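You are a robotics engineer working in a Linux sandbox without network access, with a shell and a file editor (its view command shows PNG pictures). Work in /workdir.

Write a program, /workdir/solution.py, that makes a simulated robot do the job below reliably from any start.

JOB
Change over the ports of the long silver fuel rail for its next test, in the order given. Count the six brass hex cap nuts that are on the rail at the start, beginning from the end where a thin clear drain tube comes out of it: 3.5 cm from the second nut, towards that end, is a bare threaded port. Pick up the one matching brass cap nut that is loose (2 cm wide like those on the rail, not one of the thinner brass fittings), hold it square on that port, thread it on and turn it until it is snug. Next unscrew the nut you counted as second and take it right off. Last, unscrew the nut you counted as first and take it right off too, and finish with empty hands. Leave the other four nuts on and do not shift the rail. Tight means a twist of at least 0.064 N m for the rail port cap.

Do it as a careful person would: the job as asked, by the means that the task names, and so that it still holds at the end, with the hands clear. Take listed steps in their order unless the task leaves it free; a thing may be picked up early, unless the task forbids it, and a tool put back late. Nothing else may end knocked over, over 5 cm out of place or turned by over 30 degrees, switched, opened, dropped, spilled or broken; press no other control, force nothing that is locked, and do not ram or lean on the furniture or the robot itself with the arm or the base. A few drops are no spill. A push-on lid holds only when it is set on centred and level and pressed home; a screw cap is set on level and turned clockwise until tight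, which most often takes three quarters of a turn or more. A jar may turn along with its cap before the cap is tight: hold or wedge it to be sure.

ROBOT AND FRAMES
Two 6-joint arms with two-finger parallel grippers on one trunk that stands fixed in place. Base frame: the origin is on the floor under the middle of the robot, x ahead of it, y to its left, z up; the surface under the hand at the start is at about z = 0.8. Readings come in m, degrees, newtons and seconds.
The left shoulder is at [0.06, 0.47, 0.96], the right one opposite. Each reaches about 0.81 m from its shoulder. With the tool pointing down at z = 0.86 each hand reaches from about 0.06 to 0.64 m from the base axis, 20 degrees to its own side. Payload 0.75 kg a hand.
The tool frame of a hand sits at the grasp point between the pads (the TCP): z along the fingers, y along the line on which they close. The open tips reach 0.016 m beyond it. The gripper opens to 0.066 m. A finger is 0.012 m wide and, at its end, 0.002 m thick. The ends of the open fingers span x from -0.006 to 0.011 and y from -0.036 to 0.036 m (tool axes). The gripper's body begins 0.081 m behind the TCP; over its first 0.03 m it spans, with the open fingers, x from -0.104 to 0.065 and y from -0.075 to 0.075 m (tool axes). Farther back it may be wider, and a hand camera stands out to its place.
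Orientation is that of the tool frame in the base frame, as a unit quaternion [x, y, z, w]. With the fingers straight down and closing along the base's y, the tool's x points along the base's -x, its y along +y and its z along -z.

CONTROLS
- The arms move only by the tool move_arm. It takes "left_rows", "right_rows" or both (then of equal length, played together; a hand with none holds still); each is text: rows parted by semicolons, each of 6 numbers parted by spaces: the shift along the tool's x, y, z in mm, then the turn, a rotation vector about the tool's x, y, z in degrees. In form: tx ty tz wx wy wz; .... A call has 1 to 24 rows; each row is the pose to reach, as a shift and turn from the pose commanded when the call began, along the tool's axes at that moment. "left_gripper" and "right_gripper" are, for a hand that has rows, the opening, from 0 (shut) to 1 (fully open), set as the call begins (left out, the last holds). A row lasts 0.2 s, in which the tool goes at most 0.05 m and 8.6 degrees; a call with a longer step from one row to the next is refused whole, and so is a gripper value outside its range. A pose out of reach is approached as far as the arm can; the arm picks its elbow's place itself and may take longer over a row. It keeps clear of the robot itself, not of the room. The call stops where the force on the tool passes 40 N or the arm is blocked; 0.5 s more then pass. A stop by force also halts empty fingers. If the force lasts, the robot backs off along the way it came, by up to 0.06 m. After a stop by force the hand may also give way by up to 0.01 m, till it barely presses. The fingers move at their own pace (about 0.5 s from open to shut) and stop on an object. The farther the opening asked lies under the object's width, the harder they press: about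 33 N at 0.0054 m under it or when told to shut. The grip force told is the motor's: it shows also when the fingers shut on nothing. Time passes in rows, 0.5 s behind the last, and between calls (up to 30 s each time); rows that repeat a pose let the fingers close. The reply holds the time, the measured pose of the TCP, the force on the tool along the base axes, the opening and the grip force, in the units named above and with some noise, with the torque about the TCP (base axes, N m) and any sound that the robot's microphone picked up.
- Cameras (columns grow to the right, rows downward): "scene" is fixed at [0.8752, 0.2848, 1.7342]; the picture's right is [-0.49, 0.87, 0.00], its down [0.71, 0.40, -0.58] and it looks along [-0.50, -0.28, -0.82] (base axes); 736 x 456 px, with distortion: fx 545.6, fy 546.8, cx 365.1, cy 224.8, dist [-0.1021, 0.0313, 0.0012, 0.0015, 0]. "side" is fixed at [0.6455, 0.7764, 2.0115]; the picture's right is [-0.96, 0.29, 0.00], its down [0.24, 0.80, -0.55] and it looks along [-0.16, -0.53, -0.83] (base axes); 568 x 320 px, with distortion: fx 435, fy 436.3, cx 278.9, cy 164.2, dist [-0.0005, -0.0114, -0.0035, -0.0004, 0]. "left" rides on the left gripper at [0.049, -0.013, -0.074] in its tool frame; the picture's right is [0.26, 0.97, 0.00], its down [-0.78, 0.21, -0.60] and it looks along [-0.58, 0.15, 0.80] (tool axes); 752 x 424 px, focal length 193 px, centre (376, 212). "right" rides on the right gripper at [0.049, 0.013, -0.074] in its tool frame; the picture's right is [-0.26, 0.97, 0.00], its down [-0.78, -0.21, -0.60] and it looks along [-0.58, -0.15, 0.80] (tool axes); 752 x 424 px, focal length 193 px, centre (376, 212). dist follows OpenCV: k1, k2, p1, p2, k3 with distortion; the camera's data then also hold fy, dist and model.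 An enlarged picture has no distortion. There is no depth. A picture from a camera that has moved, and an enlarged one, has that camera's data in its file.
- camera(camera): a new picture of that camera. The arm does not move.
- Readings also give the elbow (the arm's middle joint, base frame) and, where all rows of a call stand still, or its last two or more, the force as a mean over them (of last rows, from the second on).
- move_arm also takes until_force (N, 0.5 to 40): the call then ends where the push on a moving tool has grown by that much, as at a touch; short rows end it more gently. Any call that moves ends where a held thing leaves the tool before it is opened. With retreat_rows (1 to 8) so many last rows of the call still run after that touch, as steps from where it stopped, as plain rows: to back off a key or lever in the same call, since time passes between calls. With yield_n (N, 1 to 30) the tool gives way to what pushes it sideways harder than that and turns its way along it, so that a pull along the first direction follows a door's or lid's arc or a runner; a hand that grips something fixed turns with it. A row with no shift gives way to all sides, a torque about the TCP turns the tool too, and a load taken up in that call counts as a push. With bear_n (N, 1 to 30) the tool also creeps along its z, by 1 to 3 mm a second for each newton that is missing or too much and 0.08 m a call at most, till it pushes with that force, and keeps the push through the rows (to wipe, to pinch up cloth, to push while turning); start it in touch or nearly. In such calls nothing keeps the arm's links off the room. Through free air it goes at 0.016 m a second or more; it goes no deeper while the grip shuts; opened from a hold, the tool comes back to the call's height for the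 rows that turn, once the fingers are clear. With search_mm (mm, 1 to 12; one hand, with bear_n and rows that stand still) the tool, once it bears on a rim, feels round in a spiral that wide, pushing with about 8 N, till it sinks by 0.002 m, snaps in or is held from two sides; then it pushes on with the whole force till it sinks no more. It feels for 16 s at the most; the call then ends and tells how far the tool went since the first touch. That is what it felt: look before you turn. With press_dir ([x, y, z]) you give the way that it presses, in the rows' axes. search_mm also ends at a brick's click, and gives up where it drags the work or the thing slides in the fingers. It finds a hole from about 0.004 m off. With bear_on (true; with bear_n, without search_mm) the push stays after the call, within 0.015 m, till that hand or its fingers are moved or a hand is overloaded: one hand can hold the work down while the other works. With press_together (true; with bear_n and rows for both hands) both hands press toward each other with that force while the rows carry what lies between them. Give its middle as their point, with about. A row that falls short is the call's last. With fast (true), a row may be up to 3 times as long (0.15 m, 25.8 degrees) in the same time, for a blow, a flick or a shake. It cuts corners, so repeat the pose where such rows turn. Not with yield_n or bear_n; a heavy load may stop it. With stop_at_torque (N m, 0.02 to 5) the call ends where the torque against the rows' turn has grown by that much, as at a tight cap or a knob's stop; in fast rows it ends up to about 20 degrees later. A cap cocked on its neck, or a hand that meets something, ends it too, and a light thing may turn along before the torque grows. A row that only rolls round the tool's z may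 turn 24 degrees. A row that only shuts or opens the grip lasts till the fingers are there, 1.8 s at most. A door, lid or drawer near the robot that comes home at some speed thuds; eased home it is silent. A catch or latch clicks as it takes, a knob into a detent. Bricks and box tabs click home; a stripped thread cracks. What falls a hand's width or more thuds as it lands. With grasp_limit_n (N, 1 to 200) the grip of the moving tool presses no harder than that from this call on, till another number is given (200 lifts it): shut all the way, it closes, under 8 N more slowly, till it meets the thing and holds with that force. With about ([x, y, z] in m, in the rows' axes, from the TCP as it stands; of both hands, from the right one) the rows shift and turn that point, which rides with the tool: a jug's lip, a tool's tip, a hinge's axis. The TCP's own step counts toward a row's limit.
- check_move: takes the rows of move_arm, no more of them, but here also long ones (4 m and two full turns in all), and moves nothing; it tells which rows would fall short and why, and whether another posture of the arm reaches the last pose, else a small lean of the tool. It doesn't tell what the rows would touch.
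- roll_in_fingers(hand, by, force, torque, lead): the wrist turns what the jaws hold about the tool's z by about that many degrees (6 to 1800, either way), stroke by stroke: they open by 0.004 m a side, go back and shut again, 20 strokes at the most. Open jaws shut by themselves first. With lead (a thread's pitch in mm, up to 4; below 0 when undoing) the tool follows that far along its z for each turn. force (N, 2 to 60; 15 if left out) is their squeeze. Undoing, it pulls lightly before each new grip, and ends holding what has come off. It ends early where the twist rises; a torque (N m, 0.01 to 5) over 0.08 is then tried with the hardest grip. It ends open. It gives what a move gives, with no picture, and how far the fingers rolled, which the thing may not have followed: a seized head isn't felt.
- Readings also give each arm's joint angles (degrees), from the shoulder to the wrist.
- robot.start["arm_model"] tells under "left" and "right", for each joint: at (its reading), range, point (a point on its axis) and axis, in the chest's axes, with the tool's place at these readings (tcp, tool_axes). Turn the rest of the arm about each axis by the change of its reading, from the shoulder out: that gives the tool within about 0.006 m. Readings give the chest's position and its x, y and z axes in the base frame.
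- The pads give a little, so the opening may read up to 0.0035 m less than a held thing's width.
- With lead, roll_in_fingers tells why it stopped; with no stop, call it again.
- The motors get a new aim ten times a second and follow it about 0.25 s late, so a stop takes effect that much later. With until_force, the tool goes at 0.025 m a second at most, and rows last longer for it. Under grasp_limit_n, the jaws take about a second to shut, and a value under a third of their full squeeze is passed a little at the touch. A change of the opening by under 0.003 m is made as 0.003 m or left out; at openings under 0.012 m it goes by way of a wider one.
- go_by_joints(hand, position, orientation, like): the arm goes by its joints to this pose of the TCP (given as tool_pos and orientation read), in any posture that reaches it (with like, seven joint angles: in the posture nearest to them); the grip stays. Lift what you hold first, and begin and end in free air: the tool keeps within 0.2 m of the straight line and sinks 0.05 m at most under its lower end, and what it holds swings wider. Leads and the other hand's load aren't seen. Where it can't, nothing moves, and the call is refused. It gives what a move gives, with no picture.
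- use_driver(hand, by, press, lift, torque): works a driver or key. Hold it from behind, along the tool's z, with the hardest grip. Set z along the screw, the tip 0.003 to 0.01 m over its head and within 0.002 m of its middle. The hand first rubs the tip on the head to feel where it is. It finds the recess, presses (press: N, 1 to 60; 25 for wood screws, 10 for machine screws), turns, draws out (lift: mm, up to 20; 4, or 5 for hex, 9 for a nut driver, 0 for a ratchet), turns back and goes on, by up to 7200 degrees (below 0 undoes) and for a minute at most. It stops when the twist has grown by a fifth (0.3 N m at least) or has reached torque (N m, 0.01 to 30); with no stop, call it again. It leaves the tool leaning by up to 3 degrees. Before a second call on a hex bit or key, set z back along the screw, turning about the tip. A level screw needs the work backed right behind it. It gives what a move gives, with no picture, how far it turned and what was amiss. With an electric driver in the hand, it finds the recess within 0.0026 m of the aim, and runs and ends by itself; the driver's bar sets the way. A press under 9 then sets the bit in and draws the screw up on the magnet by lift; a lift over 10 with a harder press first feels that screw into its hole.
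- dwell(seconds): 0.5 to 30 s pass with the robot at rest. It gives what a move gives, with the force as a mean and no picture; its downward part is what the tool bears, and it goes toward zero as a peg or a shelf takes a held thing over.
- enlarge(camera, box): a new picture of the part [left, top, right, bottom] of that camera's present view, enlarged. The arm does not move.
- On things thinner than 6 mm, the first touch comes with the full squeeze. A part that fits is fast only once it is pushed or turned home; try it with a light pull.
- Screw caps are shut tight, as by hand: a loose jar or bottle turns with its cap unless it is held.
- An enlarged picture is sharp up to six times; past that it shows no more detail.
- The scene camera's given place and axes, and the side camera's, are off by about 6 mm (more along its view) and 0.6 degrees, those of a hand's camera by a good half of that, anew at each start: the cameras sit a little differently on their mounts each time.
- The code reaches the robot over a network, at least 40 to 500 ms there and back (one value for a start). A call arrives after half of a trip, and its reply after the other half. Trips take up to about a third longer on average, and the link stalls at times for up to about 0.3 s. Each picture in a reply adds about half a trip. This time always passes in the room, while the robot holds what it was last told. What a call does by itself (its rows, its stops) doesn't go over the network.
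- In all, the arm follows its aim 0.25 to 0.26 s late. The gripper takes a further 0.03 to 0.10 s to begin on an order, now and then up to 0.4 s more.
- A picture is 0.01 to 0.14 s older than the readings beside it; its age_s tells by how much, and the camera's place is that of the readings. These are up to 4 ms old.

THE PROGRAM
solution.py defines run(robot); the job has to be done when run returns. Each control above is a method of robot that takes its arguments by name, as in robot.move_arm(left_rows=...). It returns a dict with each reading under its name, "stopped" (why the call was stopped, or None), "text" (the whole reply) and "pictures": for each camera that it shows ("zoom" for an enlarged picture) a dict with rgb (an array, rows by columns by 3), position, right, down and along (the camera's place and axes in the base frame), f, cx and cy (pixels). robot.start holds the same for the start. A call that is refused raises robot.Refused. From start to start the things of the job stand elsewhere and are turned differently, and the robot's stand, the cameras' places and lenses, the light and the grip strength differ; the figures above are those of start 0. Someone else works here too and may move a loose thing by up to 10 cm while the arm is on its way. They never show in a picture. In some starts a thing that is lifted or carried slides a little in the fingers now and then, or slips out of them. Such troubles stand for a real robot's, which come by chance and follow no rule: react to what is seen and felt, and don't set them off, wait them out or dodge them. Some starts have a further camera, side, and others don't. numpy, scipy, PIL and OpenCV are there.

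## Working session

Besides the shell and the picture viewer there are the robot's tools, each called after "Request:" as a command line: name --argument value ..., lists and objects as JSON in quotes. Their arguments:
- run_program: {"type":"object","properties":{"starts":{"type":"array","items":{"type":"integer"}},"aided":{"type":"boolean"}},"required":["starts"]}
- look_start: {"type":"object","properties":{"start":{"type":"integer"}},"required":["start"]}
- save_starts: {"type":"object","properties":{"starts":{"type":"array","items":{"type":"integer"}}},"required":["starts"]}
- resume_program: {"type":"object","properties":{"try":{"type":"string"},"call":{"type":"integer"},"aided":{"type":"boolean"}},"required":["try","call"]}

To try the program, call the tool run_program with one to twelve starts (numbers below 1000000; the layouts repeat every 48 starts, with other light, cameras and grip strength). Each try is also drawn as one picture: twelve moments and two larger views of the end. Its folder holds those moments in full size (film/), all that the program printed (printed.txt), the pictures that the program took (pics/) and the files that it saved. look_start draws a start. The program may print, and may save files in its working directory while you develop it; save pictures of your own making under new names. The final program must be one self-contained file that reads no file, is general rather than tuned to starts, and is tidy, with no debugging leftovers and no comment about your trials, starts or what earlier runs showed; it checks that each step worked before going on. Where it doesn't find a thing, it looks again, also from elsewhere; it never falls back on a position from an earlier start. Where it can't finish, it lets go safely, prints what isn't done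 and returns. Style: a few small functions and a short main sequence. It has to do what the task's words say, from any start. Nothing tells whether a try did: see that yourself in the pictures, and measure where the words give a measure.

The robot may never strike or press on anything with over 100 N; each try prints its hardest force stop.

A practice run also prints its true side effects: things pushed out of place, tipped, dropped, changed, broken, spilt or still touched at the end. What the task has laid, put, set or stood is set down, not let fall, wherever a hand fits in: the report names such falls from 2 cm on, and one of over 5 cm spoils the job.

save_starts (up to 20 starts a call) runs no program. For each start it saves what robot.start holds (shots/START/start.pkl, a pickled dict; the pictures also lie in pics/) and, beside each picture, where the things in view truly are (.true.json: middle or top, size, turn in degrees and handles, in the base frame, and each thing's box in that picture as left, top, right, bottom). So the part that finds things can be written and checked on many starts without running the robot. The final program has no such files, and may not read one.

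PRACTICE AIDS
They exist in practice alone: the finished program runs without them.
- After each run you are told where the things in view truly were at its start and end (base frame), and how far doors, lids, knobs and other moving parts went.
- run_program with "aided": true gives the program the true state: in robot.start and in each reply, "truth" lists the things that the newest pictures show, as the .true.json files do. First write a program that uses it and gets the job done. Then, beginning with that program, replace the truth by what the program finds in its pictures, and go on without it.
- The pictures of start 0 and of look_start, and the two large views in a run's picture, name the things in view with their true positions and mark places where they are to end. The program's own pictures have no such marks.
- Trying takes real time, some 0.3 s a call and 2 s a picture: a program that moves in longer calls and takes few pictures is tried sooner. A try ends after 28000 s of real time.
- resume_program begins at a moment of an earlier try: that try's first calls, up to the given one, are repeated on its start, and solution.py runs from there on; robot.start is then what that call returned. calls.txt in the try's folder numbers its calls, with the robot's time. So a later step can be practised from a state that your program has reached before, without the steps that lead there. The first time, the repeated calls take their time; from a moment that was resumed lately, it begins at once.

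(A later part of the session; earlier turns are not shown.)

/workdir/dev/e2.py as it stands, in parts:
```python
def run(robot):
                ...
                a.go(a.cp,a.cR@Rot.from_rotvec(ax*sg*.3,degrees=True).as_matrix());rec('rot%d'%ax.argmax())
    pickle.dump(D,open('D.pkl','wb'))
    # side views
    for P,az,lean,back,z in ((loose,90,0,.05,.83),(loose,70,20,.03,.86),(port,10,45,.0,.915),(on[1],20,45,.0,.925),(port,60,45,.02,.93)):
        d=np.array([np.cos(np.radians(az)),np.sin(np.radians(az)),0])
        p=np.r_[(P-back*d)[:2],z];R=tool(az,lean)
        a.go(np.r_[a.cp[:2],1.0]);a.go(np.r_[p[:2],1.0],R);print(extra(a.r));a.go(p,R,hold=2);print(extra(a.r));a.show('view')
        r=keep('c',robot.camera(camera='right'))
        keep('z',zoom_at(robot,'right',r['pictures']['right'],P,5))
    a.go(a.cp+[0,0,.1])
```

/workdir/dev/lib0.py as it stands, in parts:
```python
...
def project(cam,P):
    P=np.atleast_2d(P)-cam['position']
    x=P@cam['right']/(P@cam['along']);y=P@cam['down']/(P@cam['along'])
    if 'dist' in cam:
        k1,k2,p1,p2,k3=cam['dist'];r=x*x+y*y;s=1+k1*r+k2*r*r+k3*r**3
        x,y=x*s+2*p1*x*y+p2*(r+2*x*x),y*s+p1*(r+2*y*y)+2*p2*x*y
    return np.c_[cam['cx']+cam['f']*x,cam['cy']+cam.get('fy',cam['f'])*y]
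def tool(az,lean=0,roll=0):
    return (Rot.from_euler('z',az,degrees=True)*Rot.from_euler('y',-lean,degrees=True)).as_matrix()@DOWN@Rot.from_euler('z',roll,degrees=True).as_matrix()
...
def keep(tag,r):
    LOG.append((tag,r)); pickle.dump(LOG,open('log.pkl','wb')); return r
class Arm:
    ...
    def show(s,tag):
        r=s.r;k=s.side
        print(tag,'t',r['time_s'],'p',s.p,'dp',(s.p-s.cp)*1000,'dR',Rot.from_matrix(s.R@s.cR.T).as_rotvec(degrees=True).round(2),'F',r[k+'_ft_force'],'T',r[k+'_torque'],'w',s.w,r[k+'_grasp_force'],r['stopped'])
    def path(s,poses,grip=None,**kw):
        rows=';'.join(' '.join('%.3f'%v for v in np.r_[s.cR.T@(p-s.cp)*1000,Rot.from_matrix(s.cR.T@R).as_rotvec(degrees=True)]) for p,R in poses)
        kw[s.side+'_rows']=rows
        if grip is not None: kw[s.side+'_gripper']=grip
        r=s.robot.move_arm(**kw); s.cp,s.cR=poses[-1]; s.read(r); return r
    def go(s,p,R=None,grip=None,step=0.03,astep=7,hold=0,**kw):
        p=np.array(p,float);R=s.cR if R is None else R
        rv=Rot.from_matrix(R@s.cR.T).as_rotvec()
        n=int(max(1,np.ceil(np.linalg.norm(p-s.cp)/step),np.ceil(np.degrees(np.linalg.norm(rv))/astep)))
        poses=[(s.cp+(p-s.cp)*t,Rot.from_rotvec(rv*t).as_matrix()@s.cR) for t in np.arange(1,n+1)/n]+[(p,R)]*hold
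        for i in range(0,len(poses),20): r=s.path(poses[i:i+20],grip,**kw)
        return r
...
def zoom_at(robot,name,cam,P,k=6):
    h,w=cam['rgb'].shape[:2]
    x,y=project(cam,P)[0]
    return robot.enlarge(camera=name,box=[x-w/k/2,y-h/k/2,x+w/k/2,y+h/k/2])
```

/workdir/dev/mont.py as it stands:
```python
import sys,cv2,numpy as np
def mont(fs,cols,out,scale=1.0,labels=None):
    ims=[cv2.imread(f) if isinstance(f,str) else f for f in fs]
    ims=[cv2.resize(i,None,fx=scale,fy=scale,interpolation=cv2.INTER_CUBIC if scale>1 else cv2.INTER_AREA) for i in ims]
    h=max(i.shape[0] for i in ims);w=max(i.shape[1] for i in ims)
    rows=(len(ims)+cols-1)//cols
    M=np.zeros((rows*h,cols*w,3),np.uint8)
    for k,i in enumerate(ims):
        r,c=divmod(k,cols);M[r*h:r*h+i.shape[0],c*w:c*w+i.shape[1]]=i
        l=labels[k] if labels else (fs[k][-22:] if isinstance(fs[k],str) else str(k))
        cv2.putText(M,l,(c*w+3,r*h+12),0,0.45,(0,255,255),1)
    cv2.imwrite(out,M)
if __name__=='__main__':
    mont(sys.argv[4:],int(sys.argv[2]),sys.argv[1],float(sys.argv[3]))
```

```bash
cd /workdir/runs/004_start3/; ls pics | grep png | tr '\n' ' '; python3 /workdir/dev/mont.py /workdir/dev/m.png 2 1 $(ls pics/*zoom.png); cat > /workdir/dev/kin.py <<'E'
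import numpy as np
from scipy.spatial.transform import Rotation as Rot
from scipy.optimize import least_squares
J=[0,1,3,4,5,6]
def fk(m,q):
    p=np.array(m['tcp']);R=np.array(m['tool_axes']).T
    for k in range(5,-1,-1):
        j=J[k];ax=np.array(m['axis'][j]);ax/=np.linalg.norm(ax)
        T=Rot.from_rotvec(ax*np.radians(q[k]-m['at'][j])).as_matrix()
        p=m['point'][j]+T@(p-m['point'][j]);R=T@R
    return p+[0,0,.96],R
def ik(m,p,R,q0):
    def f(q):
        a,B=fk(m,q);return np.r_[a-p,.2*Rot.from_matrix(B@R.T).as_rotvec()]
    return least_squares(f,q0,method='lm').x
E
python3 - <<'E'
import sys;sys.path.insert(0,'/workdir/dev')
from kin import *
import pickle
np.set_printoptions(precision=2,suppress=True,linewidth=200,floatmode='fixed',sign=' ')
D=pickle.load(open('D.pkl','rb'));m=pickle.load(open('/workdir/shots/3/start.pkl','rb'))['arm_model']['right']
print(m['tool_axes'],Rot.from_quat(pickle.load(open('/workdir/shots/3/start.pkl','rb'))['right_orientation']).as_matrix().round(4).tolist())
p0=D[0][2];B=np.array([[.6,.8,0],[-.8,.6,0],[0,0,1]])
for i,(tag,t,cp,cR,p,R,q,F,T,el) in enumerate(D):
    if i>185: break
    if i%2: continue
    q=np.array(q)[J];qc=ik(m,cp,cR,q)
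    print(tag,(B@(cp-p0)*1000).round(1),(B@(p-p0)*1000).round(1),q-qc,(B@F).round(0))
E
```

```text
000_left.png 000_right.png 000_scene.png 000_side.png 315_right.png 316_zoom.png 321_right.png 322_zoom.png 326_right.png 327_zoom.png 332_right.png 333_zoom.png 337_right.png 338_zoom.png [[-1.0, -0.0013, 0.0064], [-0.0014, 1.0, -0.0087], [-0.0064, -0.0087, -0.9999]] [[-1.0, -0.002, -0.006], [-0.002, 1.0, -0.008], [0.006, -0.008, -1.0]]
go [ 0.00  0.00  0.00] [-0.70 -0.60  0.50] [ 0.10  0.16 -0.44 -0.37  0.64  0.13] [-22.00  -0.00  -6.00]
dwell [ 0.00  0.00  0.00] [ 0.10 -0.50  1.10] [ 0.10  0.26 -0.64 -0.37  0.64  0.13] [-17.00   1.00  -3.00]
dwell [ 0.00  0.00  0.00] [ 0.60 -0.40  1.20] [ 0.10  0.26 -0.74 -0.27  0.64  0.13] [-13.00   1.00  -2.00]
z [ 0.00  0.00 -4.00] [ 1.30 -0.30 -1.90] [ 0.10  0.22 -0.84 -0.27  0.48  0.03] [ 9.00  2.00  7.00]
z [ 0.00  0.00 -8.00] [ 1.30 -0.30 -5.00] [ 0.10  0.27 -0.92 -0.27  0.71  0.03] [ 5.00 -1.00  6.00]
z [  0.00   0.00 -12.00] [  1.00  -0.10 -10.20] [ 0.10  0.21 -0.68 -0.27  0.53  0.03] [ 10.00   1.00   7.00]
z [  0.00   0.00 -16.00] [  0.20  -0.10 -14.70] [ 0.10  0.14 -0.42 -0.27  0.45  0.03] [10.00 -0.00  7.00]
z [  0.00   0.00 -20.00] [  0.40   0.10 -17.60] [ 0.10  0.05 -0.55 -0.27  0.55  0.03] [ 8.00  1.00  6.00]
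z [  0.00   0.00 -24.00] [  0.50  -0.10 -19.90] [ 0.10 -0.04 -0.65 -0.27  0.56  0.03] [ 9.00 -0.00  6.00]
z [  0.00   0.00 -28.00] [  0.20   0.20 -24.30] [ 0.10 -0.15 -0.44 -0.27  0.45  0.03] [ 7.00  0.00  5.00]
z [  0.00   0.00 -28.00] [  0.20  -0.10 -25.40] [ 0.10 -0.15 -0.34 -0.27  0.35  0.03] [-10.00   0.00  -1.00]
z [  0.00   0.00 -24.00] [ -0.70   0.10 -25.80] [ 0.10  0.06  0.25 -0.27 -0.04  0.03] [-10.00   1.00  -3.00]
z [  0.00   0.00 -20.00] [ -1.70  -0.10 -24.00] [ 0.10  0.15  0.45 -0.27 -0.05  0.03] [-19.00  -0.00  -7.00]
z [  0.00   0.00 -16.00] [ -1.80  -0.10 -20.80] [ 0.10  0.24  0.48 -0.27  0.05  0.03] [-18.00   1.00  -7.00]
z [  0.00   0.00 -12.00] [ -1.10  -0.30 -16.90] [ 0.10  0.31  0.32 -0.27  0.03  0.03] [-17.00   1.00  -6.00]
z [ 0.00  0.00 -8.00] [ -0.90  -0.00 -12.90] [ 0.10  0.37  0.18 -0.27  0.11  0.03] [-18.00  -0.00  -8.00]
z [ 0.00  0.00 -4.00] [-0.40 -0.20 -9.60] [ 0.10  0.42  0.16 -0.27 -0.02  0.03] [-18.00  -1.00  -7.00]
z [ 0.00  0.00  0.00] [-0.10  0.10 -5.50] [ 0.10  0.46  0.16 -0.27  0.04  0.03] [-18.00  -0.00  -7.00]
z [ 0.00  0.00  4.00] [-0.90  0.10 -2.60] [ 0.10  0.48  0.28 -0.27  0.10  0.03] [-17.00   1.00  -7.00]
z [ 0.00  0.00  8.00] [-0.30  0.00  2.50] [ 0.10  0.50  0.03 -0.27  0.14  0.03] [-18.00  -0.00  -7.00]
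z [  0.00   0.00  12.00] [-0.60  0.10  6.10] [ 0.10  0.59  0.09 -0.27  0.17  0.03] [-17.00   1.00  -8.00]
z [  0.00   0.00  16.00] [-0.80 -0.30  7.70] [ 0.10  0.58  0.48 -0.27 -0.10  0.03] [-11.00   1.00  -7.00]
z [  0.00   0.00  20.00] [-1.00  0.30 10.30] [ 0.10  0.55  0.80 -0.17 -0.39  0.03] [-15.00   2.00  -8.00]
z [  0.00   0.00  24.00] [-0.50 -0.20 17.10] [ 0.10  0.50  0.44 -0.17 -0.08  0.03] [-17.00   1.00  -8.00]
z [  0.00   0.00  28.00] [-0.70 -0.10 21.00] [ 0.10  0.44  0.61 -0.17 -0.29  0.03] [-17.00   1.00 -10.00]
dw [  0.00   0.00  30.00] [-0.70 -0.30 22.10] [ 0.10  0.40  0.76 -0.17 -0.40  0.03] [-13.00  -0.00  -7.00]
dw [  0.00   0.00  30.00] [-0.50 -0.10 22.80] [ 0.10  0.40  0.66 -0.17 -0.40  0.03] [-11.00   0.00  -6.00]
dw [  0.00   0.00  30.00] [-0.30 -0.10 23.20] [-0.00  0.40  0.66 -0.17 -0.30  0.03] [-10.00   1.00  -6.00]
z [  0.00   0.00  26.00] [ 0.40 -0.30 22.90] [-0.00  0.47 -0.23 -0.17  0.11  0.03] [ 14.00   1.00   7.00]
z [  0.00   0.00  22.00] [ 0.90 -0.10 20.60] [-0.00  0.53 -0.58 -0.17  0.42  0.03] [13.00 -0.00  8.00]
z [  0.00   0.00  18.00] [ 0.00 -0.10 14.10] [-0.00  0.46 -0.21 -0.17  0.21  0.03] [ 15.00   1.00   7.00]
z [  0.00   0.00  14.00] [ 0.90 -0.20 11.90] [-0.00  0.49 -0.61 -0.17  0.39  0.03] [ 11.00   1.00   5.00]
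z [  0.00   0.00  10.00] [ 1.00 -0.40  7.80] [-0.00  0.50 -0.49 -0.17  0.36  0.03] [13.00 -0.00  6.00]
z [ 0.00  0.00  6.00] [ 0.50 -0.40  3.50] [-0.00  0.49 -0.45 -0.17  0.42  0.03] [ 14.00   0.00   7.00]
z [ 0.00  0.00  2.00] [ 0.60 -0.50  0.70] [-0.00  0.47 -0.58 -0.07  0.57  0.03] [ 13.00   0.00   7.00]
z [ 0.00  0.00 -2.00] [ 0.20 -0.10 -4.40] [-0.00  0.44 -0.39 -0.07  0.31  0.03] [ 9.00  1.00  5.00]
z [ 0.00  0.00 -6.00] [ 0.70  0.00 -6.90] [-0.00  0.40 -0.48 -0.07  0.45  0.03] [ 12.00   1.00   7.00]
z [  0.00   0.00 -10.00] [ 1.00 -0.20 -9.80] [-0.00  0.34 -0.65 -0.07  0.37  0.03] [10.00 -0.00  6.00]
z [  0.00   0.00 -14.00] [  0.40   0.10 -14.90] [-0.00  0.27 -0.30 -0.07  0.29  0.03] [12.00 -1.00  6.00]
z [  0.00   0.00 -18.00] [  0.80  -0.10 -15.90] [-0.00  0.20 -0.74 -0.07  0.60  0.03] [ 5.00 -1.00  5.00]
z [  0.00   0.00 -22.00] [  0.90   0.10 -19.00] [-0.00  0.11 -0.75 -0.07  0.61  0.03] [ 8.00  1.00  6.00]
z [  0.00   0.00 -26.00] [  1.30   0.00 -22.30] [-0.00  0.01 -0.75 -0.07  0.50  0.03] [ 8.00  1.00  6.00]
z [  0.00   0.00 -30.00] [  1.00  -0.00 -25.90] [-0.00 -0.01 -0.63 -0.07  0.49 -0.07] [ 6.00 -0.00  7.00]
t [ -0.00   1.00 -30.00] [  0.80   0.20 -26.60] [-0.12 -0.01 -0.63 -0.04  0.49 -0.09] [ 5.00 -0.00  5.00]
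t [ -0.00   2.00 -30.00] [  0.60   0.70 -27.10] [-0.13 -0.01 -0.52 -0.00  0.49 -0.21] [ 2.00 -1.00  4.00]
t [ -0.00   3.00 -30.00] [  0.50   1.90 -27.60] [-0.14 -0.01 -0.42  0.03  0.39 -0.23] [ 4.00 -1.00  4.00]
t [ -0.00   4.00 -30.00] [  0.40   2.80 -27.80] [-0.15 -0.01 -0.42  0.06  0.39 -0.25] [ 5.00 -1.00  4.00]
t [ -0.00   5.00 -30.00] [  0.10   3.80 -28.50] [-0.16 -0.01 -0.32  0.09  0.39 -0.27] [ 5.00 -0.00  4.00]
t [ -0.00   6.00 -30.00] [  0.10   4.70 -28.50] [-0.08  0.09 -0.31  0.02  0.39 -0.19] [-8.00 -1.00  0.00]
t [ -0.00   7.00 -30.00] [  0.10   5.30 -28.60] [-0.19  0.08 -0.31  0.05  0.38 -0.31] [-7.00 -1.00  0.00]
t [ -0.00   8.00 -30.00] [  0.20   6.70 -29.20] [-0.20  0.08 -0.30  0.08  0.38 -0.23] [-5.00 -0.00  0.00]
t [ -0.00   9.00 -30.00] [  0.00   7.30 -29.30] [-0.21  0.08 -0.30  0.01  0.38 -0.26] [-5.00 -1.00  1.00]
t [ -0.00  10.00 -30.00] [  0.00   8.40 -29.40] [-0.23  0.07 -0.29  0.05  0.37 -0.28] [-10.00  -1.00  -1.00]
t [ -0.00   9.00 -30.00] [  0.10   8.50 -29.50] [-0.01  0.08 -0.30  0.01  0.38 -0.16] [-6.00 -1.00 -0.00]
t [ -0.00   8.00 -30.00] [  0.20   8.40 -29.30] [ 0.10  0.18 -0.40 -0.02  0.38 -0.03] [-3.00  1.00  1.00]
t [ -0.00   7.00 -30.00] [  0.20   8.20 -29.50] [ 0.21  0.18 -0.41 -0.05  0.38  0.09] [-0.00  0.00  1.00]
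t [ -0.00   6.00 -30.00] [  0.30   7.40 -29.80] [ 0.22  0.19 -0.31 -0.08  0.39  0.11] [ 3.00  1.00  3.00]
t [ -0.00   5.00 -30.00] [  0.10   6.50 -29.80] [ 0.14  0.19 -0.32 -0.11  0.39  0.13] [-2.00  0.00  1.00]
t [ -0.00   4.00 -30.00] [  0.20   5.20 -29.80] [ 0.15  0.19 -0.32 -0.14  0.39  0.15] [ 2.00  1.00  2.00]
t [ -0.00   3.00 -30.00] [  0.30   3.90 -30.30] [ 0.16  0.19 -0.32 -0.17  0.39  0.17] [ 3.00  0.00  2.00]
t [ -0.00   2.00 -30.00] [ -0.10   2.60 -30.80] [ 0.17  0.19 -0.32 -0.20  0.39  0.09] [ 5.00  1.00  2.00]
t [ -0.00   1.00 -30.00] [  0.00   1.40 -30.80] [ 0.08  0.19 -0.33 -0.14  0.39  0.11] [ 5.00  2.00  3.00]
t [  0.00   0.00 -30.00] [  0.00   1.30 -31.10] [ 0.20  0.29 -0.23 -0.17  0.29  0.23] [ 4.00  1.00  2.00]
t [  0.00  -1.00 -30.00] [ -0.00  -0.00 -31.20] [ 0.21  0.29 -0.23 -0.20  0.29  0.15] [-6.00  1.00  0.00]
t [  0.00  -2.00 -30.00] [ -0.10  -1.30 -31.20] [ 0.12  0.29 -0.32 -0.13  0.29  0.17] [-5.00  1.00 -0.00]
t [  0.00  -3.00 -30.00] [  0.20  -2.10 -30.90] [ 0.13  0.29 -0.32 -0.16  0.29  0.19] [-1.00  1.00  0.00]
t [  0.00  -4.00 -30.00] [  0.30  -3.60 -31.20] [ 0.15  0.29 -0.32 -0.19  0.29  0.11] [-1.00 -1.00  0.00]
t [  0.00  -5.00 -30.00] [  0.20  -4.00 -31.30] [ 0.16  0.29 -0.32 -0.22  0.29  0.23] [-1.00  1.00  1.00]
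r [  2.00  -5.00 -30.00] [  0.60  -4.40 -29.80] [ 0.16 -0.18  0.29 -0.12  0.15  0.13] [-22.00   0.00  -5.00]
r [  4.00  -5.00 -30.00] [  2.30  -4.50 -28.10] [ 0.15 -0.55  0.50 -0.12 -0.09  0.12] [-25.00   1.00  -5.00]
r [  6.00  -5.00 -30.00] [  4.60  -4.80 -27.70] [ 0.05 -0.53  0.42 -0.12 -0.03  0.12] [-24.00   2.00  -6.00]
r [  8.00  -5.00 -30.00] [  7.80  -4.80 -28.40] [ 0.05 -0.21 -0.04 -0.12  0.11  0.12] [-26.00   1.00  -5.00]
r [ 10.00  -5.00 -30.00] [  9.20  -4.80 -28.50] [ 0.05 -0.30  0.32 -0.12 -0.05  0.11] [-25.00   1.00  -6.00]
r [ 12.00  -5.00 -30.00] [ 11.30  -5.00 -27.80] [ 0.05 -0.30  0.08 -0.12  0.18  0.11] [-25.00   0.00  -5.00]
r [ 14.00  -5.00 -30.00] [ 13.50  -5.20 -28.40] [ 0.04 -0.21  0.07 -0.12  0.10  0.11] [-26.00  -0.00  -5.00]
r [ 16.00  -5.00 -30.00] [ 15.60  -5.30 -28.40] [ 0.04 -0.22  0.06 -0.12  0.11  0.10] [-26.00  -0.00  -5.00]
r [ 18.00  -5.00 -30.00] [ 17.50  -5.10 -28.10] [ 0.04 -0.24  0.08 -0.12  0.02  0.10] [-27.00  -0.00  -6.00]
r [ 20.00  -5.00 -30.00] [ 19.30  -4.90 -27.90] [ 0.04 -0.27  0.21 -0.11  0.01  0.10] [-27.00   2.00  -6.00]
r [ 18.00  -5.00 -30.00] [ 19.50  -5.00 -28.40] [ 0.04  0.36 -0.82 -0.12  0.52  0.10] [ 5.00  1.00  3.00]
r [ 16.00  -5.00 -30.00] [ 17.10  -5.30 -33.60] [ 0.04  0.88 -0.84 -0.12  0.61  0.10] [ 17.00   0.00   5.00]
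r [ 14.00  -5.00 -30.00] [ 15.70  -5.20 -38.10] [ 0.04  1.29 -1.03 -0.12  0.60  0.11] [ 19.00   1.00   4.00]
r [ 12.00  -5.00 -30.00] [ 13.20  -5.10 -43.00] [ 0.05  1.80 -0.92 -0.12  0.58  0.11] [24.00 -1.00  3.00]
r [ 10.00  -5.00 -30.00] [ 11.20  -5.10 -46.50] [ 0.05  2.20 -1.08 -0.12  0.75  0.11] [28.00 -0.00  2.00]
r [  8.00  -5.00 -30.00] [  8.20  -5.20 -48.10] [ 0.05  2.19 -0.54 -0.12  0.41  0.12] [28.00 -0.00  2.00]
r [  6.00  -5.00 -30.00] [  5.90  -4.90 -48.20] [ 0.05  2.07 -0.48 -0.12  0.37  0.12] [ 29.00   0.00   1.00]
r [  4.00  -5.00 -30.00] [  4.70  -5.00 -47.70] [ 0.05  2.25 -0.80 -0.12  0.61  0.12] [28.00 -0.00  2.00]
r [  2.00  -5.00 -30.00] [  2.30  -5.10 -47.50] [ 0.06  2.12 -0.61 -0.12  0.45  0.13] [27.00 -1.00  2.00]
r [  0.00  -5.00 -30.00] [ -0.30  -5.30 -47.10] [ 0.06  2.09 -0.52 -0.12  0.49  0.03] [29.00 -0.00  2.00]
r [ -2.00  -5.00 -30.00] [ -1.40  -5.30 -46.80] [ 0.06  2.15 -0.81 -0.12  0.62  0.03] [27.00 -1.00  1.00]
r [ -4.00  -5.00 -30.00] [ -3.60  -5.30 -45.90] [ 0.06  2.11 -0.78 -0.13  0.64  0.04] [ 28.00   1.00   1.00]
r [ -6.00  -5.00 -30.00] [ -5.80  -5.10 -46.30] [ 0.07  2.06 -0.65 -0.13  0.45  0.04] [ 28.00   1.00   1.00]
r [ -8.00  -5.00 -30.00] [ -7.80  -5.30 -47.20] [ 0.07  2.11 -0.51 -0.13  0.37  0.04] [ 27.00   0.00   2.00]
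r [-10.00  -5.00 -30.00] [-10.30  -5.10 -46.60] [-0.03  1.95 -0.46 -0.13  0.47  0.05] [ 26.00   1.00   1.00]
```

View /workdir/dev/m.png

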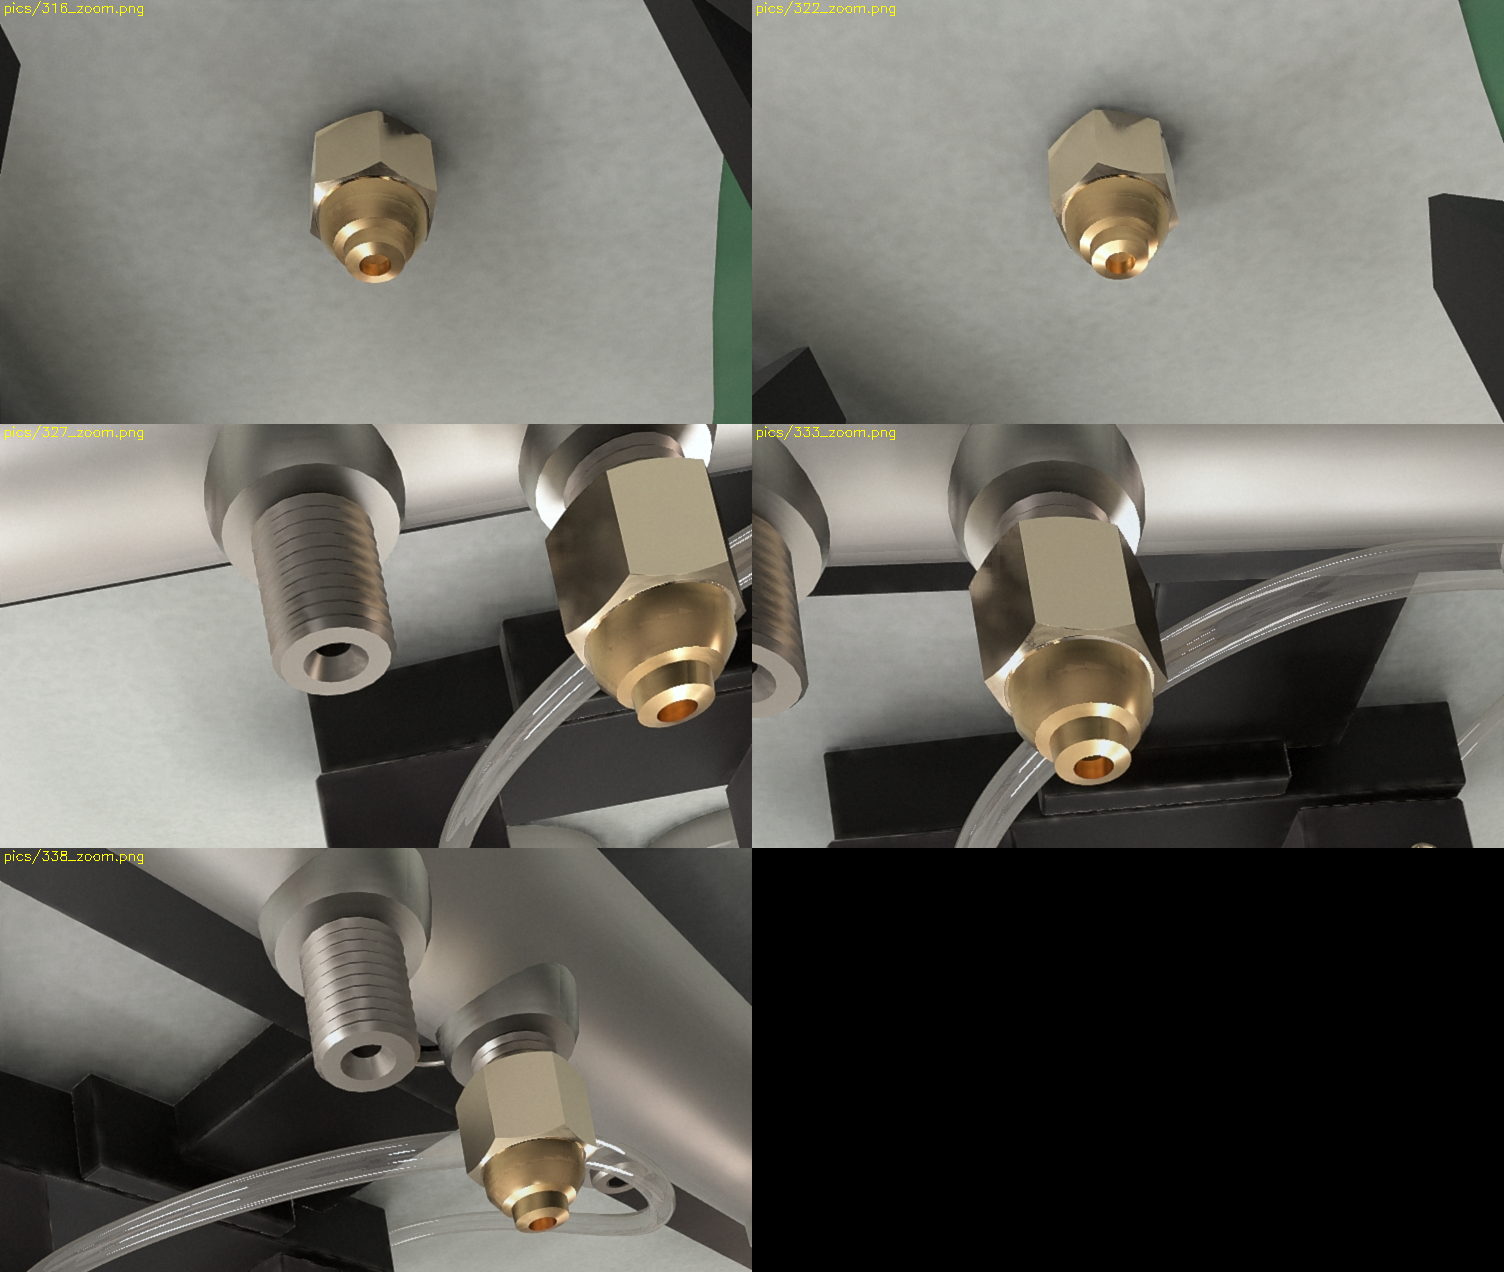

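```bash
cd /workdir; cat > dev/rect.py <<'E'
import pickle,numpy as np,cv2,sys
sys.path.insert(0,'/workdir/dev')
from lib0 import *
L=pickle.load(open('runs/004_start3/log.pkl','rb'))
Z=[r['pictures']['zoom'] for t,r in L if t=='z']
out=[]
for z,(u,v) in ((Z[3],(318,215)),(Z[2],(318,160))):
    M=np.array([z['right'],z['down'],z['along']]);K=np.array([[z['f'],0,z['cx']],[0,z['f'],z['cy']],[0,0,1]])
    d=M.T@np.linalg.inv(K)@[u,v,1];d/=np.linalg.norm(d)
    r=np.cross(d,[0,0,1]);r/=np.linalg.norm(r);dn=np.cross(d,r)
    print(z['f'],z['cx'],z['cy'],z['position'],'elev',np.degrees(np.arcsin(-d[2])))
    K2=np.array([[2500,0,350],[0,2500,450],[0,0,1]])
    im=cv2.warpPerspective(z['rgb'][...,::-1],K2@np.array([r,dn,d])@M.T@np.linalg.inv(K),(700,900),flags=cv2.INTER_CUBIC)
    out.append(im)
im=np.hstack(out).copy()
for y in range(0,900,50): cv2.line(im,(0,y),(10,y),(0,255,0));cv2.putText(im,str(y),(12,y+4),0,.4,(0,255,0))
cv2.imwrite('dev/m.png',im)
E
python3 dev/rect.py
```

```text
966.1 475.5 764.0 [ 0.3093 -0.0034  0.9506] elev 39.35128113944534
966.1 468.5 680.0 [ 0.3097 -0.0223  0.9399] elev 37.802192702383685
```

View /workdir/dev/m.png

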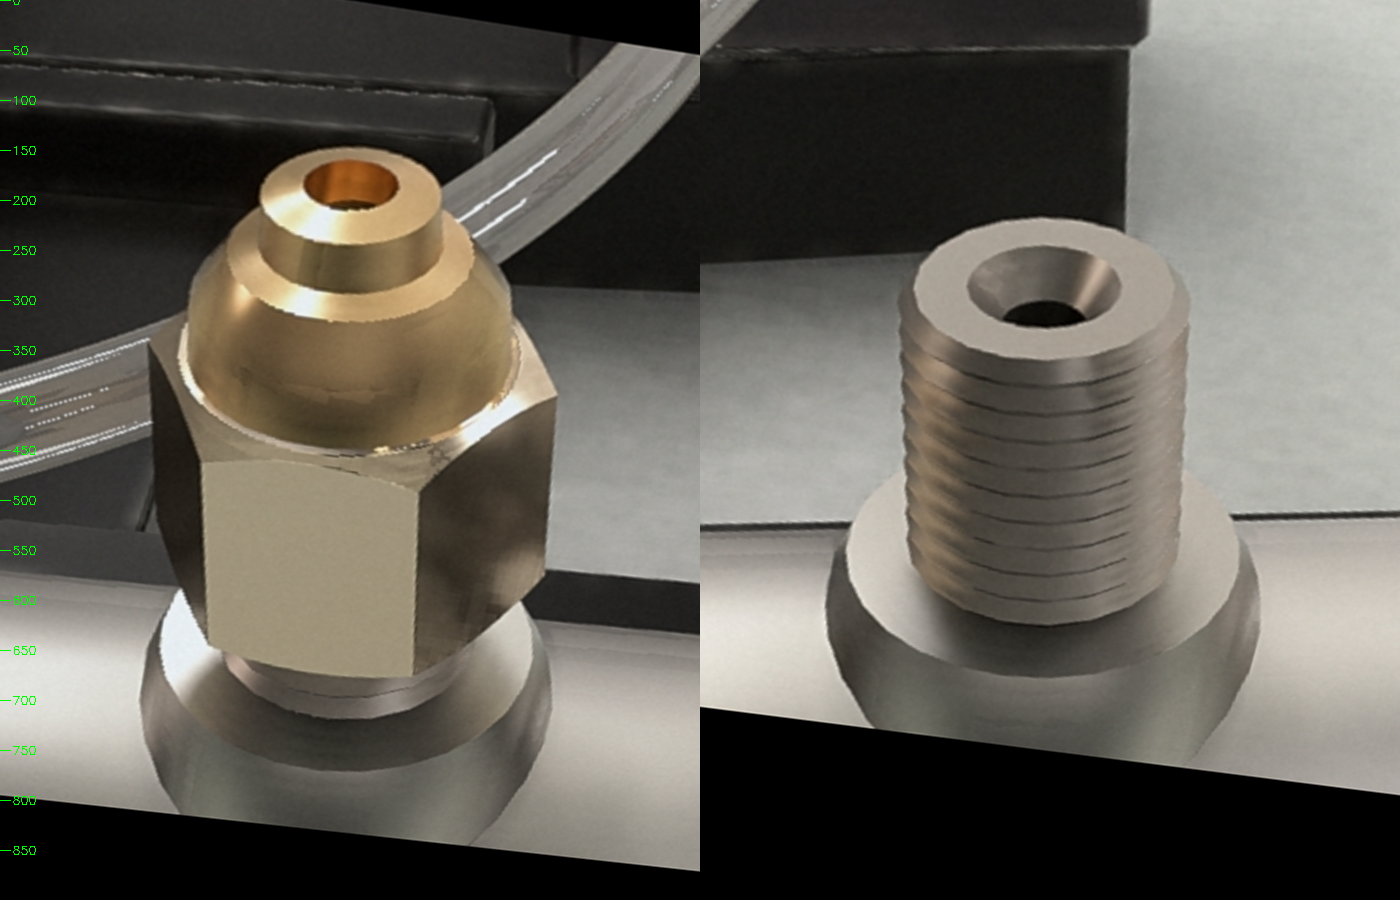

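```bash
cd /workdir; cat > dev/shape.py <<'E'
import pickle,numpy as np,cv2,sys
sys.path.insert(0,'/workdir/dev')
from lib0 import *
from scipy.ndimage import map_coordinates
from scipy.optimize import least_squares
def ring(r,z,n=48):
    a=np.arange(n)*2*np.pi/n
    return np.c_[r*np.cos(a),r*np.sin(a),np.full(n,z)],np.c_[-np.sin(a),np.cos(a),0*a]
def seg(a,b,n):
    a,b=np.array(a,float),np.array(b,float);t=(np.arange(n)+.5)[:,None]/n
    return a+(b-a)*t,np.tile((b-a)/np.linalg.norm(b-a),(n,1))
def flank(eye,a,b,n):
    (r0,z0),(r1,z1)=a,b;k=(r1-r0)/(z1-z0)
    c=np.clip((r0+k*(eye[2]-z0))/np.hypot(*eye[:2]),-1,1);out=[]
    for s in(-1,1):
        f=np.arctan2(eye[1],eye[0])+s*np.arccos(c)
        out.append(seg([r0*np.cos(f),r0*np.sin(f),z0],[r1*np.cos(f),r1*np.sin(f),z1],n))
    return out
def nut(s,eye):
    rh,rn,zn,rs,zs,znb,rd,zd,zc1,zc0,zf1,zf0,rm,zm=s
    E=[ring(rh,22,24),ring(rn,zn,36),ring(rn,znb,36),ring(rs,zs),ring(rd,zd)]
    E+=flank(eye,(rn,znb),(rn,zn),4)+flank(eye,(rd,zd),(rm,zm),4)+flank(eye,(rm,zm),(rs,zs),4)
    for k in range(6):
        R=Rot.from_euler('z',60*k,degrees=True).as_matrix()
        for e in (seg([8.5,4.907,zc0],[8.5,4.907,zc1],14),seg([8.5,-4.907,zc1],[8.5,0,zf1],6),seg([8.5,4.907,zc1],[8.5,0,zf1],6),seg([8.5,-4.907,zc0],[8.5,0,zf0],6),seg([8.5,4.907,zc0],[8.5,0,zf0],6)):
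            E.append((e[0]@R.T,e[1]@R.T))
    prof=([0,zc0,zc1,zd,zm,zs,znb,znb+.01,zn,22],[8.5,9.8,9.8,rd,rm,rs,rn,rn,rn,rh])
    return np.vstack([e[0] for e in E]),np.vstack([e[1] for e in E]),prof,True
def port(s,eye):
    ri,ro,r,zc,zb,rb,zbb,rk,zk=s
    E=[ring(ri,0,36),ring(ro,0),ring(r,zb),ring(rb,zbb,60)]+flank(eye,(r,zb),(r,zc),16)
    P,T=ring(rk,zk,36);k=P[:,:2]@eye[:2]<-.5*rk*np.hypot(*eye[:2])
    prof=([zb-8,zbb,zb+.01,zc,0],[rb+1,rb,r,r,ro])
    return np.vstack([e[0] for e in E]),np.vstack([e[1] for e in E]),prof,False
def visible(P,eye,prof,hexa):
    d=eye-P;d/=np.linalg.norm(d,axis=1)[:,None]
    Q=P[:,None]+d[:,None]*np.arange(.5,26,.5)[None,:,None]
    ins=np.hypot(Q[...,0],Q[...,1])<np.interp(Q[...,2]+.1,*prof,left=-1,right=-1)-.15
    if hexa:
        for a in np.radians([0,60,120]): ins&=np.abs(Q[...,0]*np.cos(a)+Q[...,1]*np.sin(a))<8.4
    return ~ins.any(1)
def grads(rgb,s):
    g=cv2.GaussianBlur(np.sqrt(rgb.astype(np.float32)),(0,0),s)
    return cv2.Sobel(g,-1,1,0),cv2.Sobel(g,-1,0,1)
def samp(im,uv):
    return cv2.remap(im,uv[...,0].astype(np.float32),uv[...,1].astype(np.float32),cv2.INTER_LINEAR)
def pose(x): return Rot.from_rotvec(x[3:]).as_matrix(),x[:3]/1000
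def pts(model,s,x,cam,eye=None):
    R,t=pose(x);eye=R.T@(cam['position']-t)*1000
    P,T,prof,h=model(s,eye);return P,T,prof,h,eye,R,t
def match(model,s,x,cam,rng):
    P,T,prof,h,eye,R,t=pts(model,s,x,cam);v=visible(P,eye,prof,h)
    uv=project(cam,P@R.T/1000+t);d=project(cam,(P+.01*T)@R.T/1000+t)-uv;n=d[:,::-1]*[1,-1];n/=np.linalg.norm(n,axis=1)[:,None]
    o=np.linspace(-rng,rng,41);Q=uv[:,None]+n[:,None]*o[None,:,None]
    gx,gy=grads(cam['rgb'],1.);g=np.linalg.norm(samp(gx,Q)*n[:,None,:1]+samp(gy,Q)*n[:,None,1:],axis=2)
    k=(g*np.exp(-.5*(o/rng)**2)).argmax(1);st=g[np.arange(len(k)),k]
    w=v*np.clip(st/2,0,1)*(k>0)*(k<40)
    return uv+n*o[k][:,None],n,w,uv,v
def calib(model,s,xs,cams,sig):
    s0=s=np.array(s,float);xs=np.array(xs,float)
    for it,rng in enumerate((10,8,6,5,4,3,3,2.5,2,2,2,2)):
        M=[match(model,s,x,c,rng) for x,c in zip(xs,cams)]
        def f(v):
            ss=v[:len(s)];out=[(ss-s0)/sig*(30 if it<4 else 1)]
            for x,c,m in zip(v[len(s):].reshape(-1,6),cams,M):
                P,T,prof,h,eye,R,t=pts(model,ss,x,c)
                out.append(((project(c,P@R.T/1000+t)-m[0])*m[1]).sum(1)*m[2])
                if not h: out.append([x[5]*100])
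            return np.concatenate(out)
        r=least_squares(f,np.r_[s,xs.ravel()],loss='cauchy',f_scale=rng/4,max_nfev=8,x_scale='jac')
        s,xs=r.x[:len(s)],r.x[len(s):].reshape(-1,6)
    print(s.round(2),np.median(np.abs(r.fun[r.fun!=0])));print(np.c_[xs[:,:3],np.degrees(xs[:,3:])].round(1))
    out=[]
    for x,c in zip(xs,cams):
        q,n,w,uv,v=match(model,s,x,c,2);cen=uv[v].mean(0);k=1.7
        im=cv2.warpAffine(c['rgb'][...,::-1],np.array([[k,0,200-k*cen[0]],[0,k,250-k*cen[1]]]),(400,500),flags=cv2.INTER_CUBIC)
        for p in (uv[v]-cen)*k+[200,250]: cv2.circle(im,tuple(int(round(a)) for a in p),1,(0,255,0),-1)
        out.append(im)
    return out
def init(cam,uv,dist,dz,yaw):
    d=cam['along']+cam['right']*(uv[0]-cam['cx'])/cam['f']+cam['down']*(uv[1]-cam['cy'])/cam['f'];d/=np.linalg.norm(d)
    return np.r_[cam['position']*1000+d*dist-[0,0,dz],0,0,np.radians(yaw)]
if __name__=='__main__':
    L=pickle.load(open('runs/004_start3/log.pkl','rb'))
    Z=[r['pictures']['zoom'] for t,r in L if t=='z']
    L=pickle.load(open('runs/003_start3/log.pkl','rb'))
    Y=[r['pictures']['zoom'] for t,r in L if t=='z']
    def d(c,P): return np.linalg.norm(c['position']-P)*1000
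    lo=[.3,0,.822];n2=[.396,.014,.89];po=[.397,-.021,.88]
    cams=[Z[0],Z[1],Z[2],Z[3],Z[4],Y[2]]
    xs=[init(Z[0],(375,265),d(Z[0],lo),22,0),init(Z[1],(368,263),d(Z[1],lo),22,0),init(Z[2],(677,286),d(Z[2],n2)+7,22,1),init(Z[3],(341,343),d(Z[3],n2)+6,22,1),init(Z[4],(543,374),d(Z[4],n2)+5,22,1),init(Y[2],(354,215),d(Y[2],lo),22,0)]
    a=calib(nut,[2.1,4.1,21.4,5.6,18.8,19.2,7.75,12.8,11.6,.4,12.1,.15,7.2,16.2],xs,cams,.3)
    cams=[Z[2],Z[4],Y[3]]
    xs=[init(Z[2],(335,237),d(Z[2],po)+7,0,0),init(Z[4],(367,213),d(Z[4],po)+6,0,0),init(Y[3],(358,171),d(Y[3],po)+4,0,0)]
    b=calib(port,[3.65,6.2,6.9,-.9,-15,10.4,-15.4,2,-3],xs,cams,.3)
    from mont import mont
    mont(a+b,5,'dev/m.png',.85)
E
time python3 dev/shape.py
```

```text
[ 2.09  4.04 21.48  5.6  18.51 18.9   7.94 13.11 12.14  0.99 12.85  0.23  7.26 16.11] 0.21297539824614498
[[299.9  -1.4 800.   -0.8   1.8 -18.2]
 [300.7  -2.  799.6  -0.6   1.9 -18.4]
 [402.    8.1 867.7   0.2   1.4  -4.6]
 [400.9   8.9 867.6   0.2   1.4  -4.6]
 [397.4  12.8 868.8   0.    2.4  -3.6]
 [300.7  -1.5 800.4  -0.8   2.2   3.9]]
[  3.59   6.12   6.87  -0.9  -15.02   9.96 -15.68   2.    -3.  ] 0.19276557654431323
[[407.2 -25.8 874.    0.3   1.4   0. ]
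 [401.9 -16.4 874.4   0.2   2.    0. ]
 [397.  -17.7 873.1   0.    1.8   0. ]]
real	0m30.796s
user	0m40.842s
sys	0m0.598s
```

View /workdir/dev/m.png

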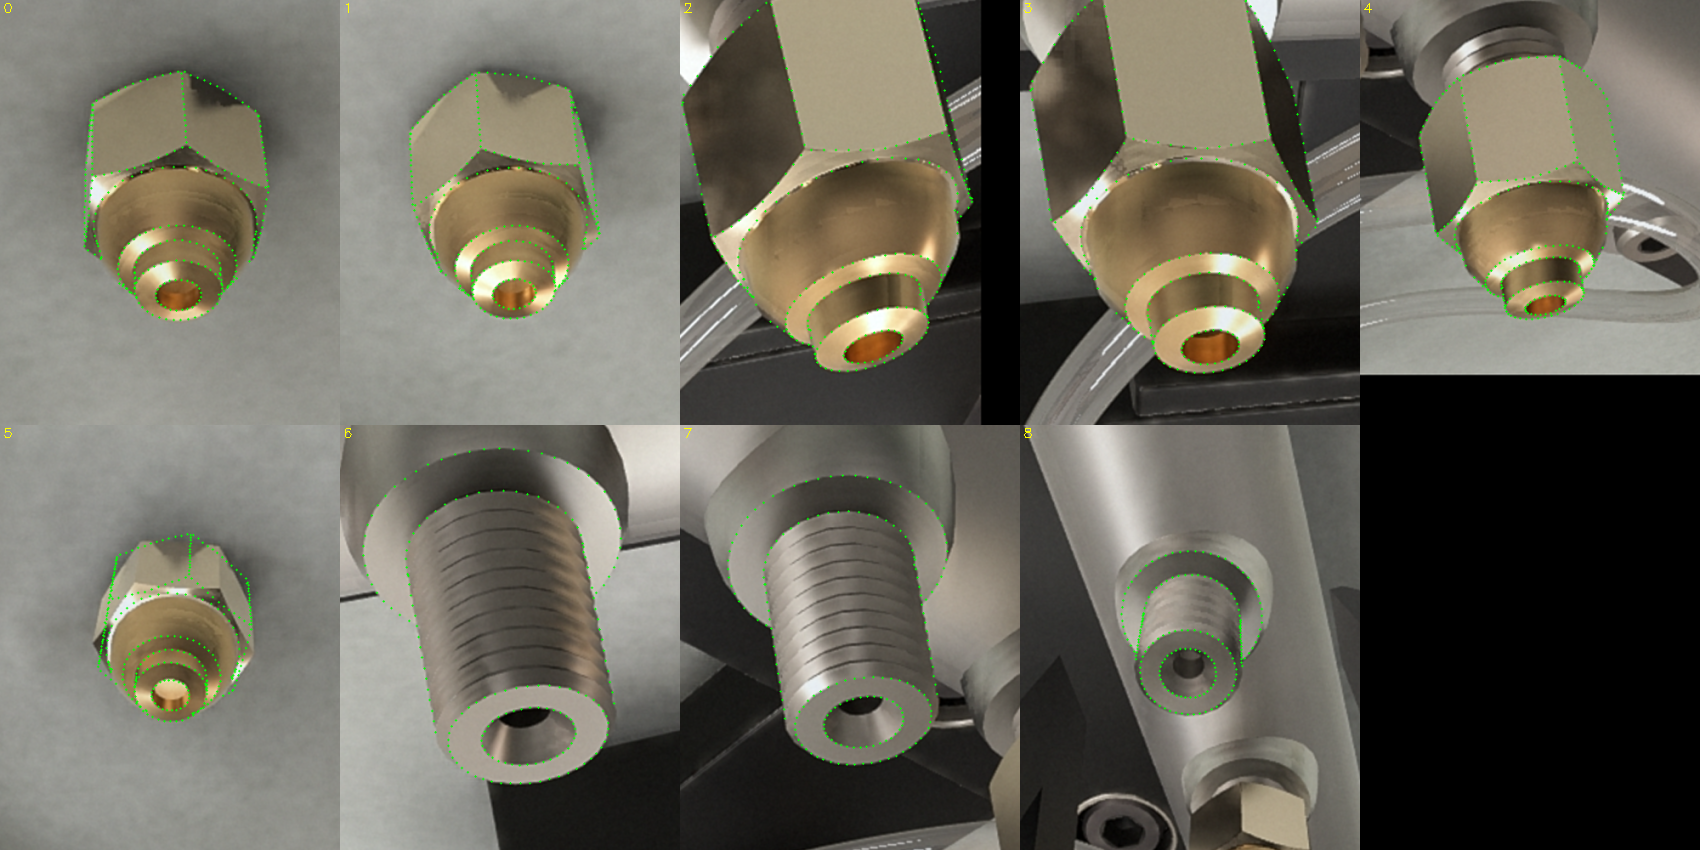

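```bash
cd /workdir; cat > dev/e3.py <<'E'
def run(robot):
    st=robot.start
    b=Arm(robot,'left');a=Arm(robot,'right')
    b.go([.40,.45,1.05],tool(0));a.go([.45,-.38,1.05],tool(0))
    b.go([.40,.45,.86],tool(0));a.go([.42,-.25,.86],tool(0))
    for arm in (a,b):
        for g in (1,.7,.4,.2,1):
            arm.go(arm.cp,grip=g,hold=4);arm.show('g')
            keep(arm.side,robot.enlarge(camera=arm.side,box=[376-125,205-70,376+125,205+70]))
    for az in (-70,20):
        a.go(a.cp,tool(az),hold=3)
        keep('s',zoom_at(robot,'scene',st['pictures']['scene'],a.p+[0,0,.02],6))
    a.go([.42,-.25,.93],tool(100),hold=3)
    keep('s',zoom_at(robot,'scene',st['pictures']['scene'],a.p+[0,0,.08],3))
E
cat dev/lib0.py dev/e3.py > solution.py
```

```text
(no output)
```

Request:
run_program --starts '[28]' --aided true

```text
start 28: the program ran to its end; ended at 47 s after 30 calls; force stops 0; side effects: none; picture: runs/005_start28/film.png
truly, at the start (base frame, m): fuel rail assembly middle [0.498, -0.061, 0.844], turned 0.0 degrees; rail port cap middle [0.35, -0.1, 0.811], turned -90.0 degrees; holder drain tube middle [0.521, -0.094, 0.845]; rail port cap middle [0.579, 0.151, 0.879], turned 0.0 degrees; rail port cap middle [0.581, -0.179, 0.879], turned 0.0 degrees; rail port cap middle [0.581, -0.215, 0.879], turned 0.0 degrees; rail port cap middle [0.58, -0.03, 0.879], turned 0.0 degrees; rail port cap middle [0.582, -0.292, 0.879], turned 0.0 degrees; rail port cap middle [0.582, -0.328, 0.879], turned 0.0 degrees
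truly, at the end (base frame, m): fuel rail assembly middle [0.498, -0.061, 0.844], turned 0.0 degrees; rail port cap middle [0.581, -0.215, 0.879], turned 0.0 degrees; rail port cap middle [0.582, -0.292, 0.879], turned 0.0 degrees; rail port cap middle [0.581, -0.179, 0.879], turned 0.0 degrees; rail port cap middle [0.582, -0.328, 0.879], turned 0.0 degrees; rail port cap middle [0.35, -0.1, 0.811], turned -90.0 degrees; holder drain tube middle [0.521, -0.094, 0.845]; rail port cap middle [0.58, -0.03, 0.879], turned 0.0 degrees; clip jaw lever middle [0.685, 0.44, 0.804], turned to -0.0 degrees (shut 0.0, open 26.0); crocodile clip middle [0.685, 0.427, 0.804], turned -90.0 degrees; clip jaw lever middle [0.72, 0.446, 0.804], turned to -0.0 degrees (shut 0.0, open 26.0); crocodile clip middle [0.726, 0.437, 0.804], turned -90.0 degrees; two-clip lead middle [0.704, 0.327, 0.802]; two-clip lead middle [0.711, 0.325, 0.803]; rail port cap middle [0.579, 0.151, 0.879], turned 0.0 degrees; drilled centring ring middle [0.739, -0.195, 0.807], turned -90.0 degrees
truly, parts that move: clip jaw lever turns from 0 (shut) to 26 (open) degrees: -0 at the start, -0 to -0 on the way, -0 at the end; clip jaw lever turns from 0 (shut) to 26 (open) degrees: -0 at the start, -0 to -0 on the way, -0 at the end; socket latch button slides from 0 (shut) to 4 (open) mm: -0 at the start, -0 to -0 on the way, -0 at the end
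g t 11.9 p [ 0.423  -0.2468  0.8654] dp [3.  3.2 5.4] dR [ 0.57 -0.34  0.11] F [1.5, 0.5, 5.2] T [-0.05, 0.28, -0.02] w 0.0659 0.0 None
g t 14.3 p [ 0.4227 -0.2469  0.8648] dp [2.7 3.1 4.8] dR [ 0.46 -0.23  0.23] F [2.2, -0.5, 4.3] T [-0.09, 0.31, 0.02] w 0.0461 0.0 None
g t 16.8 p [ 0.4224 -0.2469  0.8644] dp [2.4 3.1 4.4] dR [ 0.46 -0.23  0.23] F [-3.5, -3.5, 2.5] T [0.12, -0.01, 0.02] w 0.0259 0.0 None
g t 19.1 p [ 0.4223 -0.2469  0.8642] dp [2.3 3.1 4.2] dR [ 0.46 -0.11  0.23] F [-4.1, -3.4, 2.6] T [0.14, 0.02, -0.03] w 0.013 0.0 None
g t 21.8 p [ 0.4223 -0.2468  0.8634] dp [2.3 3.2 3.4] dR [ 0.34 -0.34  0.34] F [-0.2, -0.3, 2.5] T [0.17, -0.15, -0.04] w 0.0659 0.0 None
g t 23.9 p [0.4019 0.4476 0.8612] dp [ 1.9 -2.4  1.2] dR [-0.92 -0.34  0.11] F [-1.3, 0.1, 3.7] T [0.06, 0.23, -0.01] w 0.0659 0.1 None
g t 26.3 p [0.4017 0.448  0.8606] dp [ 1.7 -2.   0.6] dR [-0.69 -0.34  0.23] F [-4.4, 0.4, 3.3] T [-0.07, 0.06, 0.04] w 0.0461 0.1 None
g t 28.5 p [0.4018 0.4475 0.8603] dp [ 1.8 -2.5  0.3] dR [-0.8  -0.34  0.23] F [2.8, -0.5, 4.5] T [0.13, 0.47, -0.06] w 0.0259 0.1 None
g t 30.9 p [0.4015 0.4479 0.8602] dp [ 1.5 -2.1  0.2] dR [-0.69 -0.34  0.23] F [-1.2, 0.3, 1.6] T [-0.07, -0.09, 0.04] w 0.013 0.0 None
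g t 33.5 p [0.4013 0.4475 0.86  ] dp [ 1.3 -2.5  0. ] dR [-0.92 -0.34 -0.23] F [-0.9, -0.6, 2.7] T [0.06, 0.25, -0.06] w 0.0659 0.0 None
```

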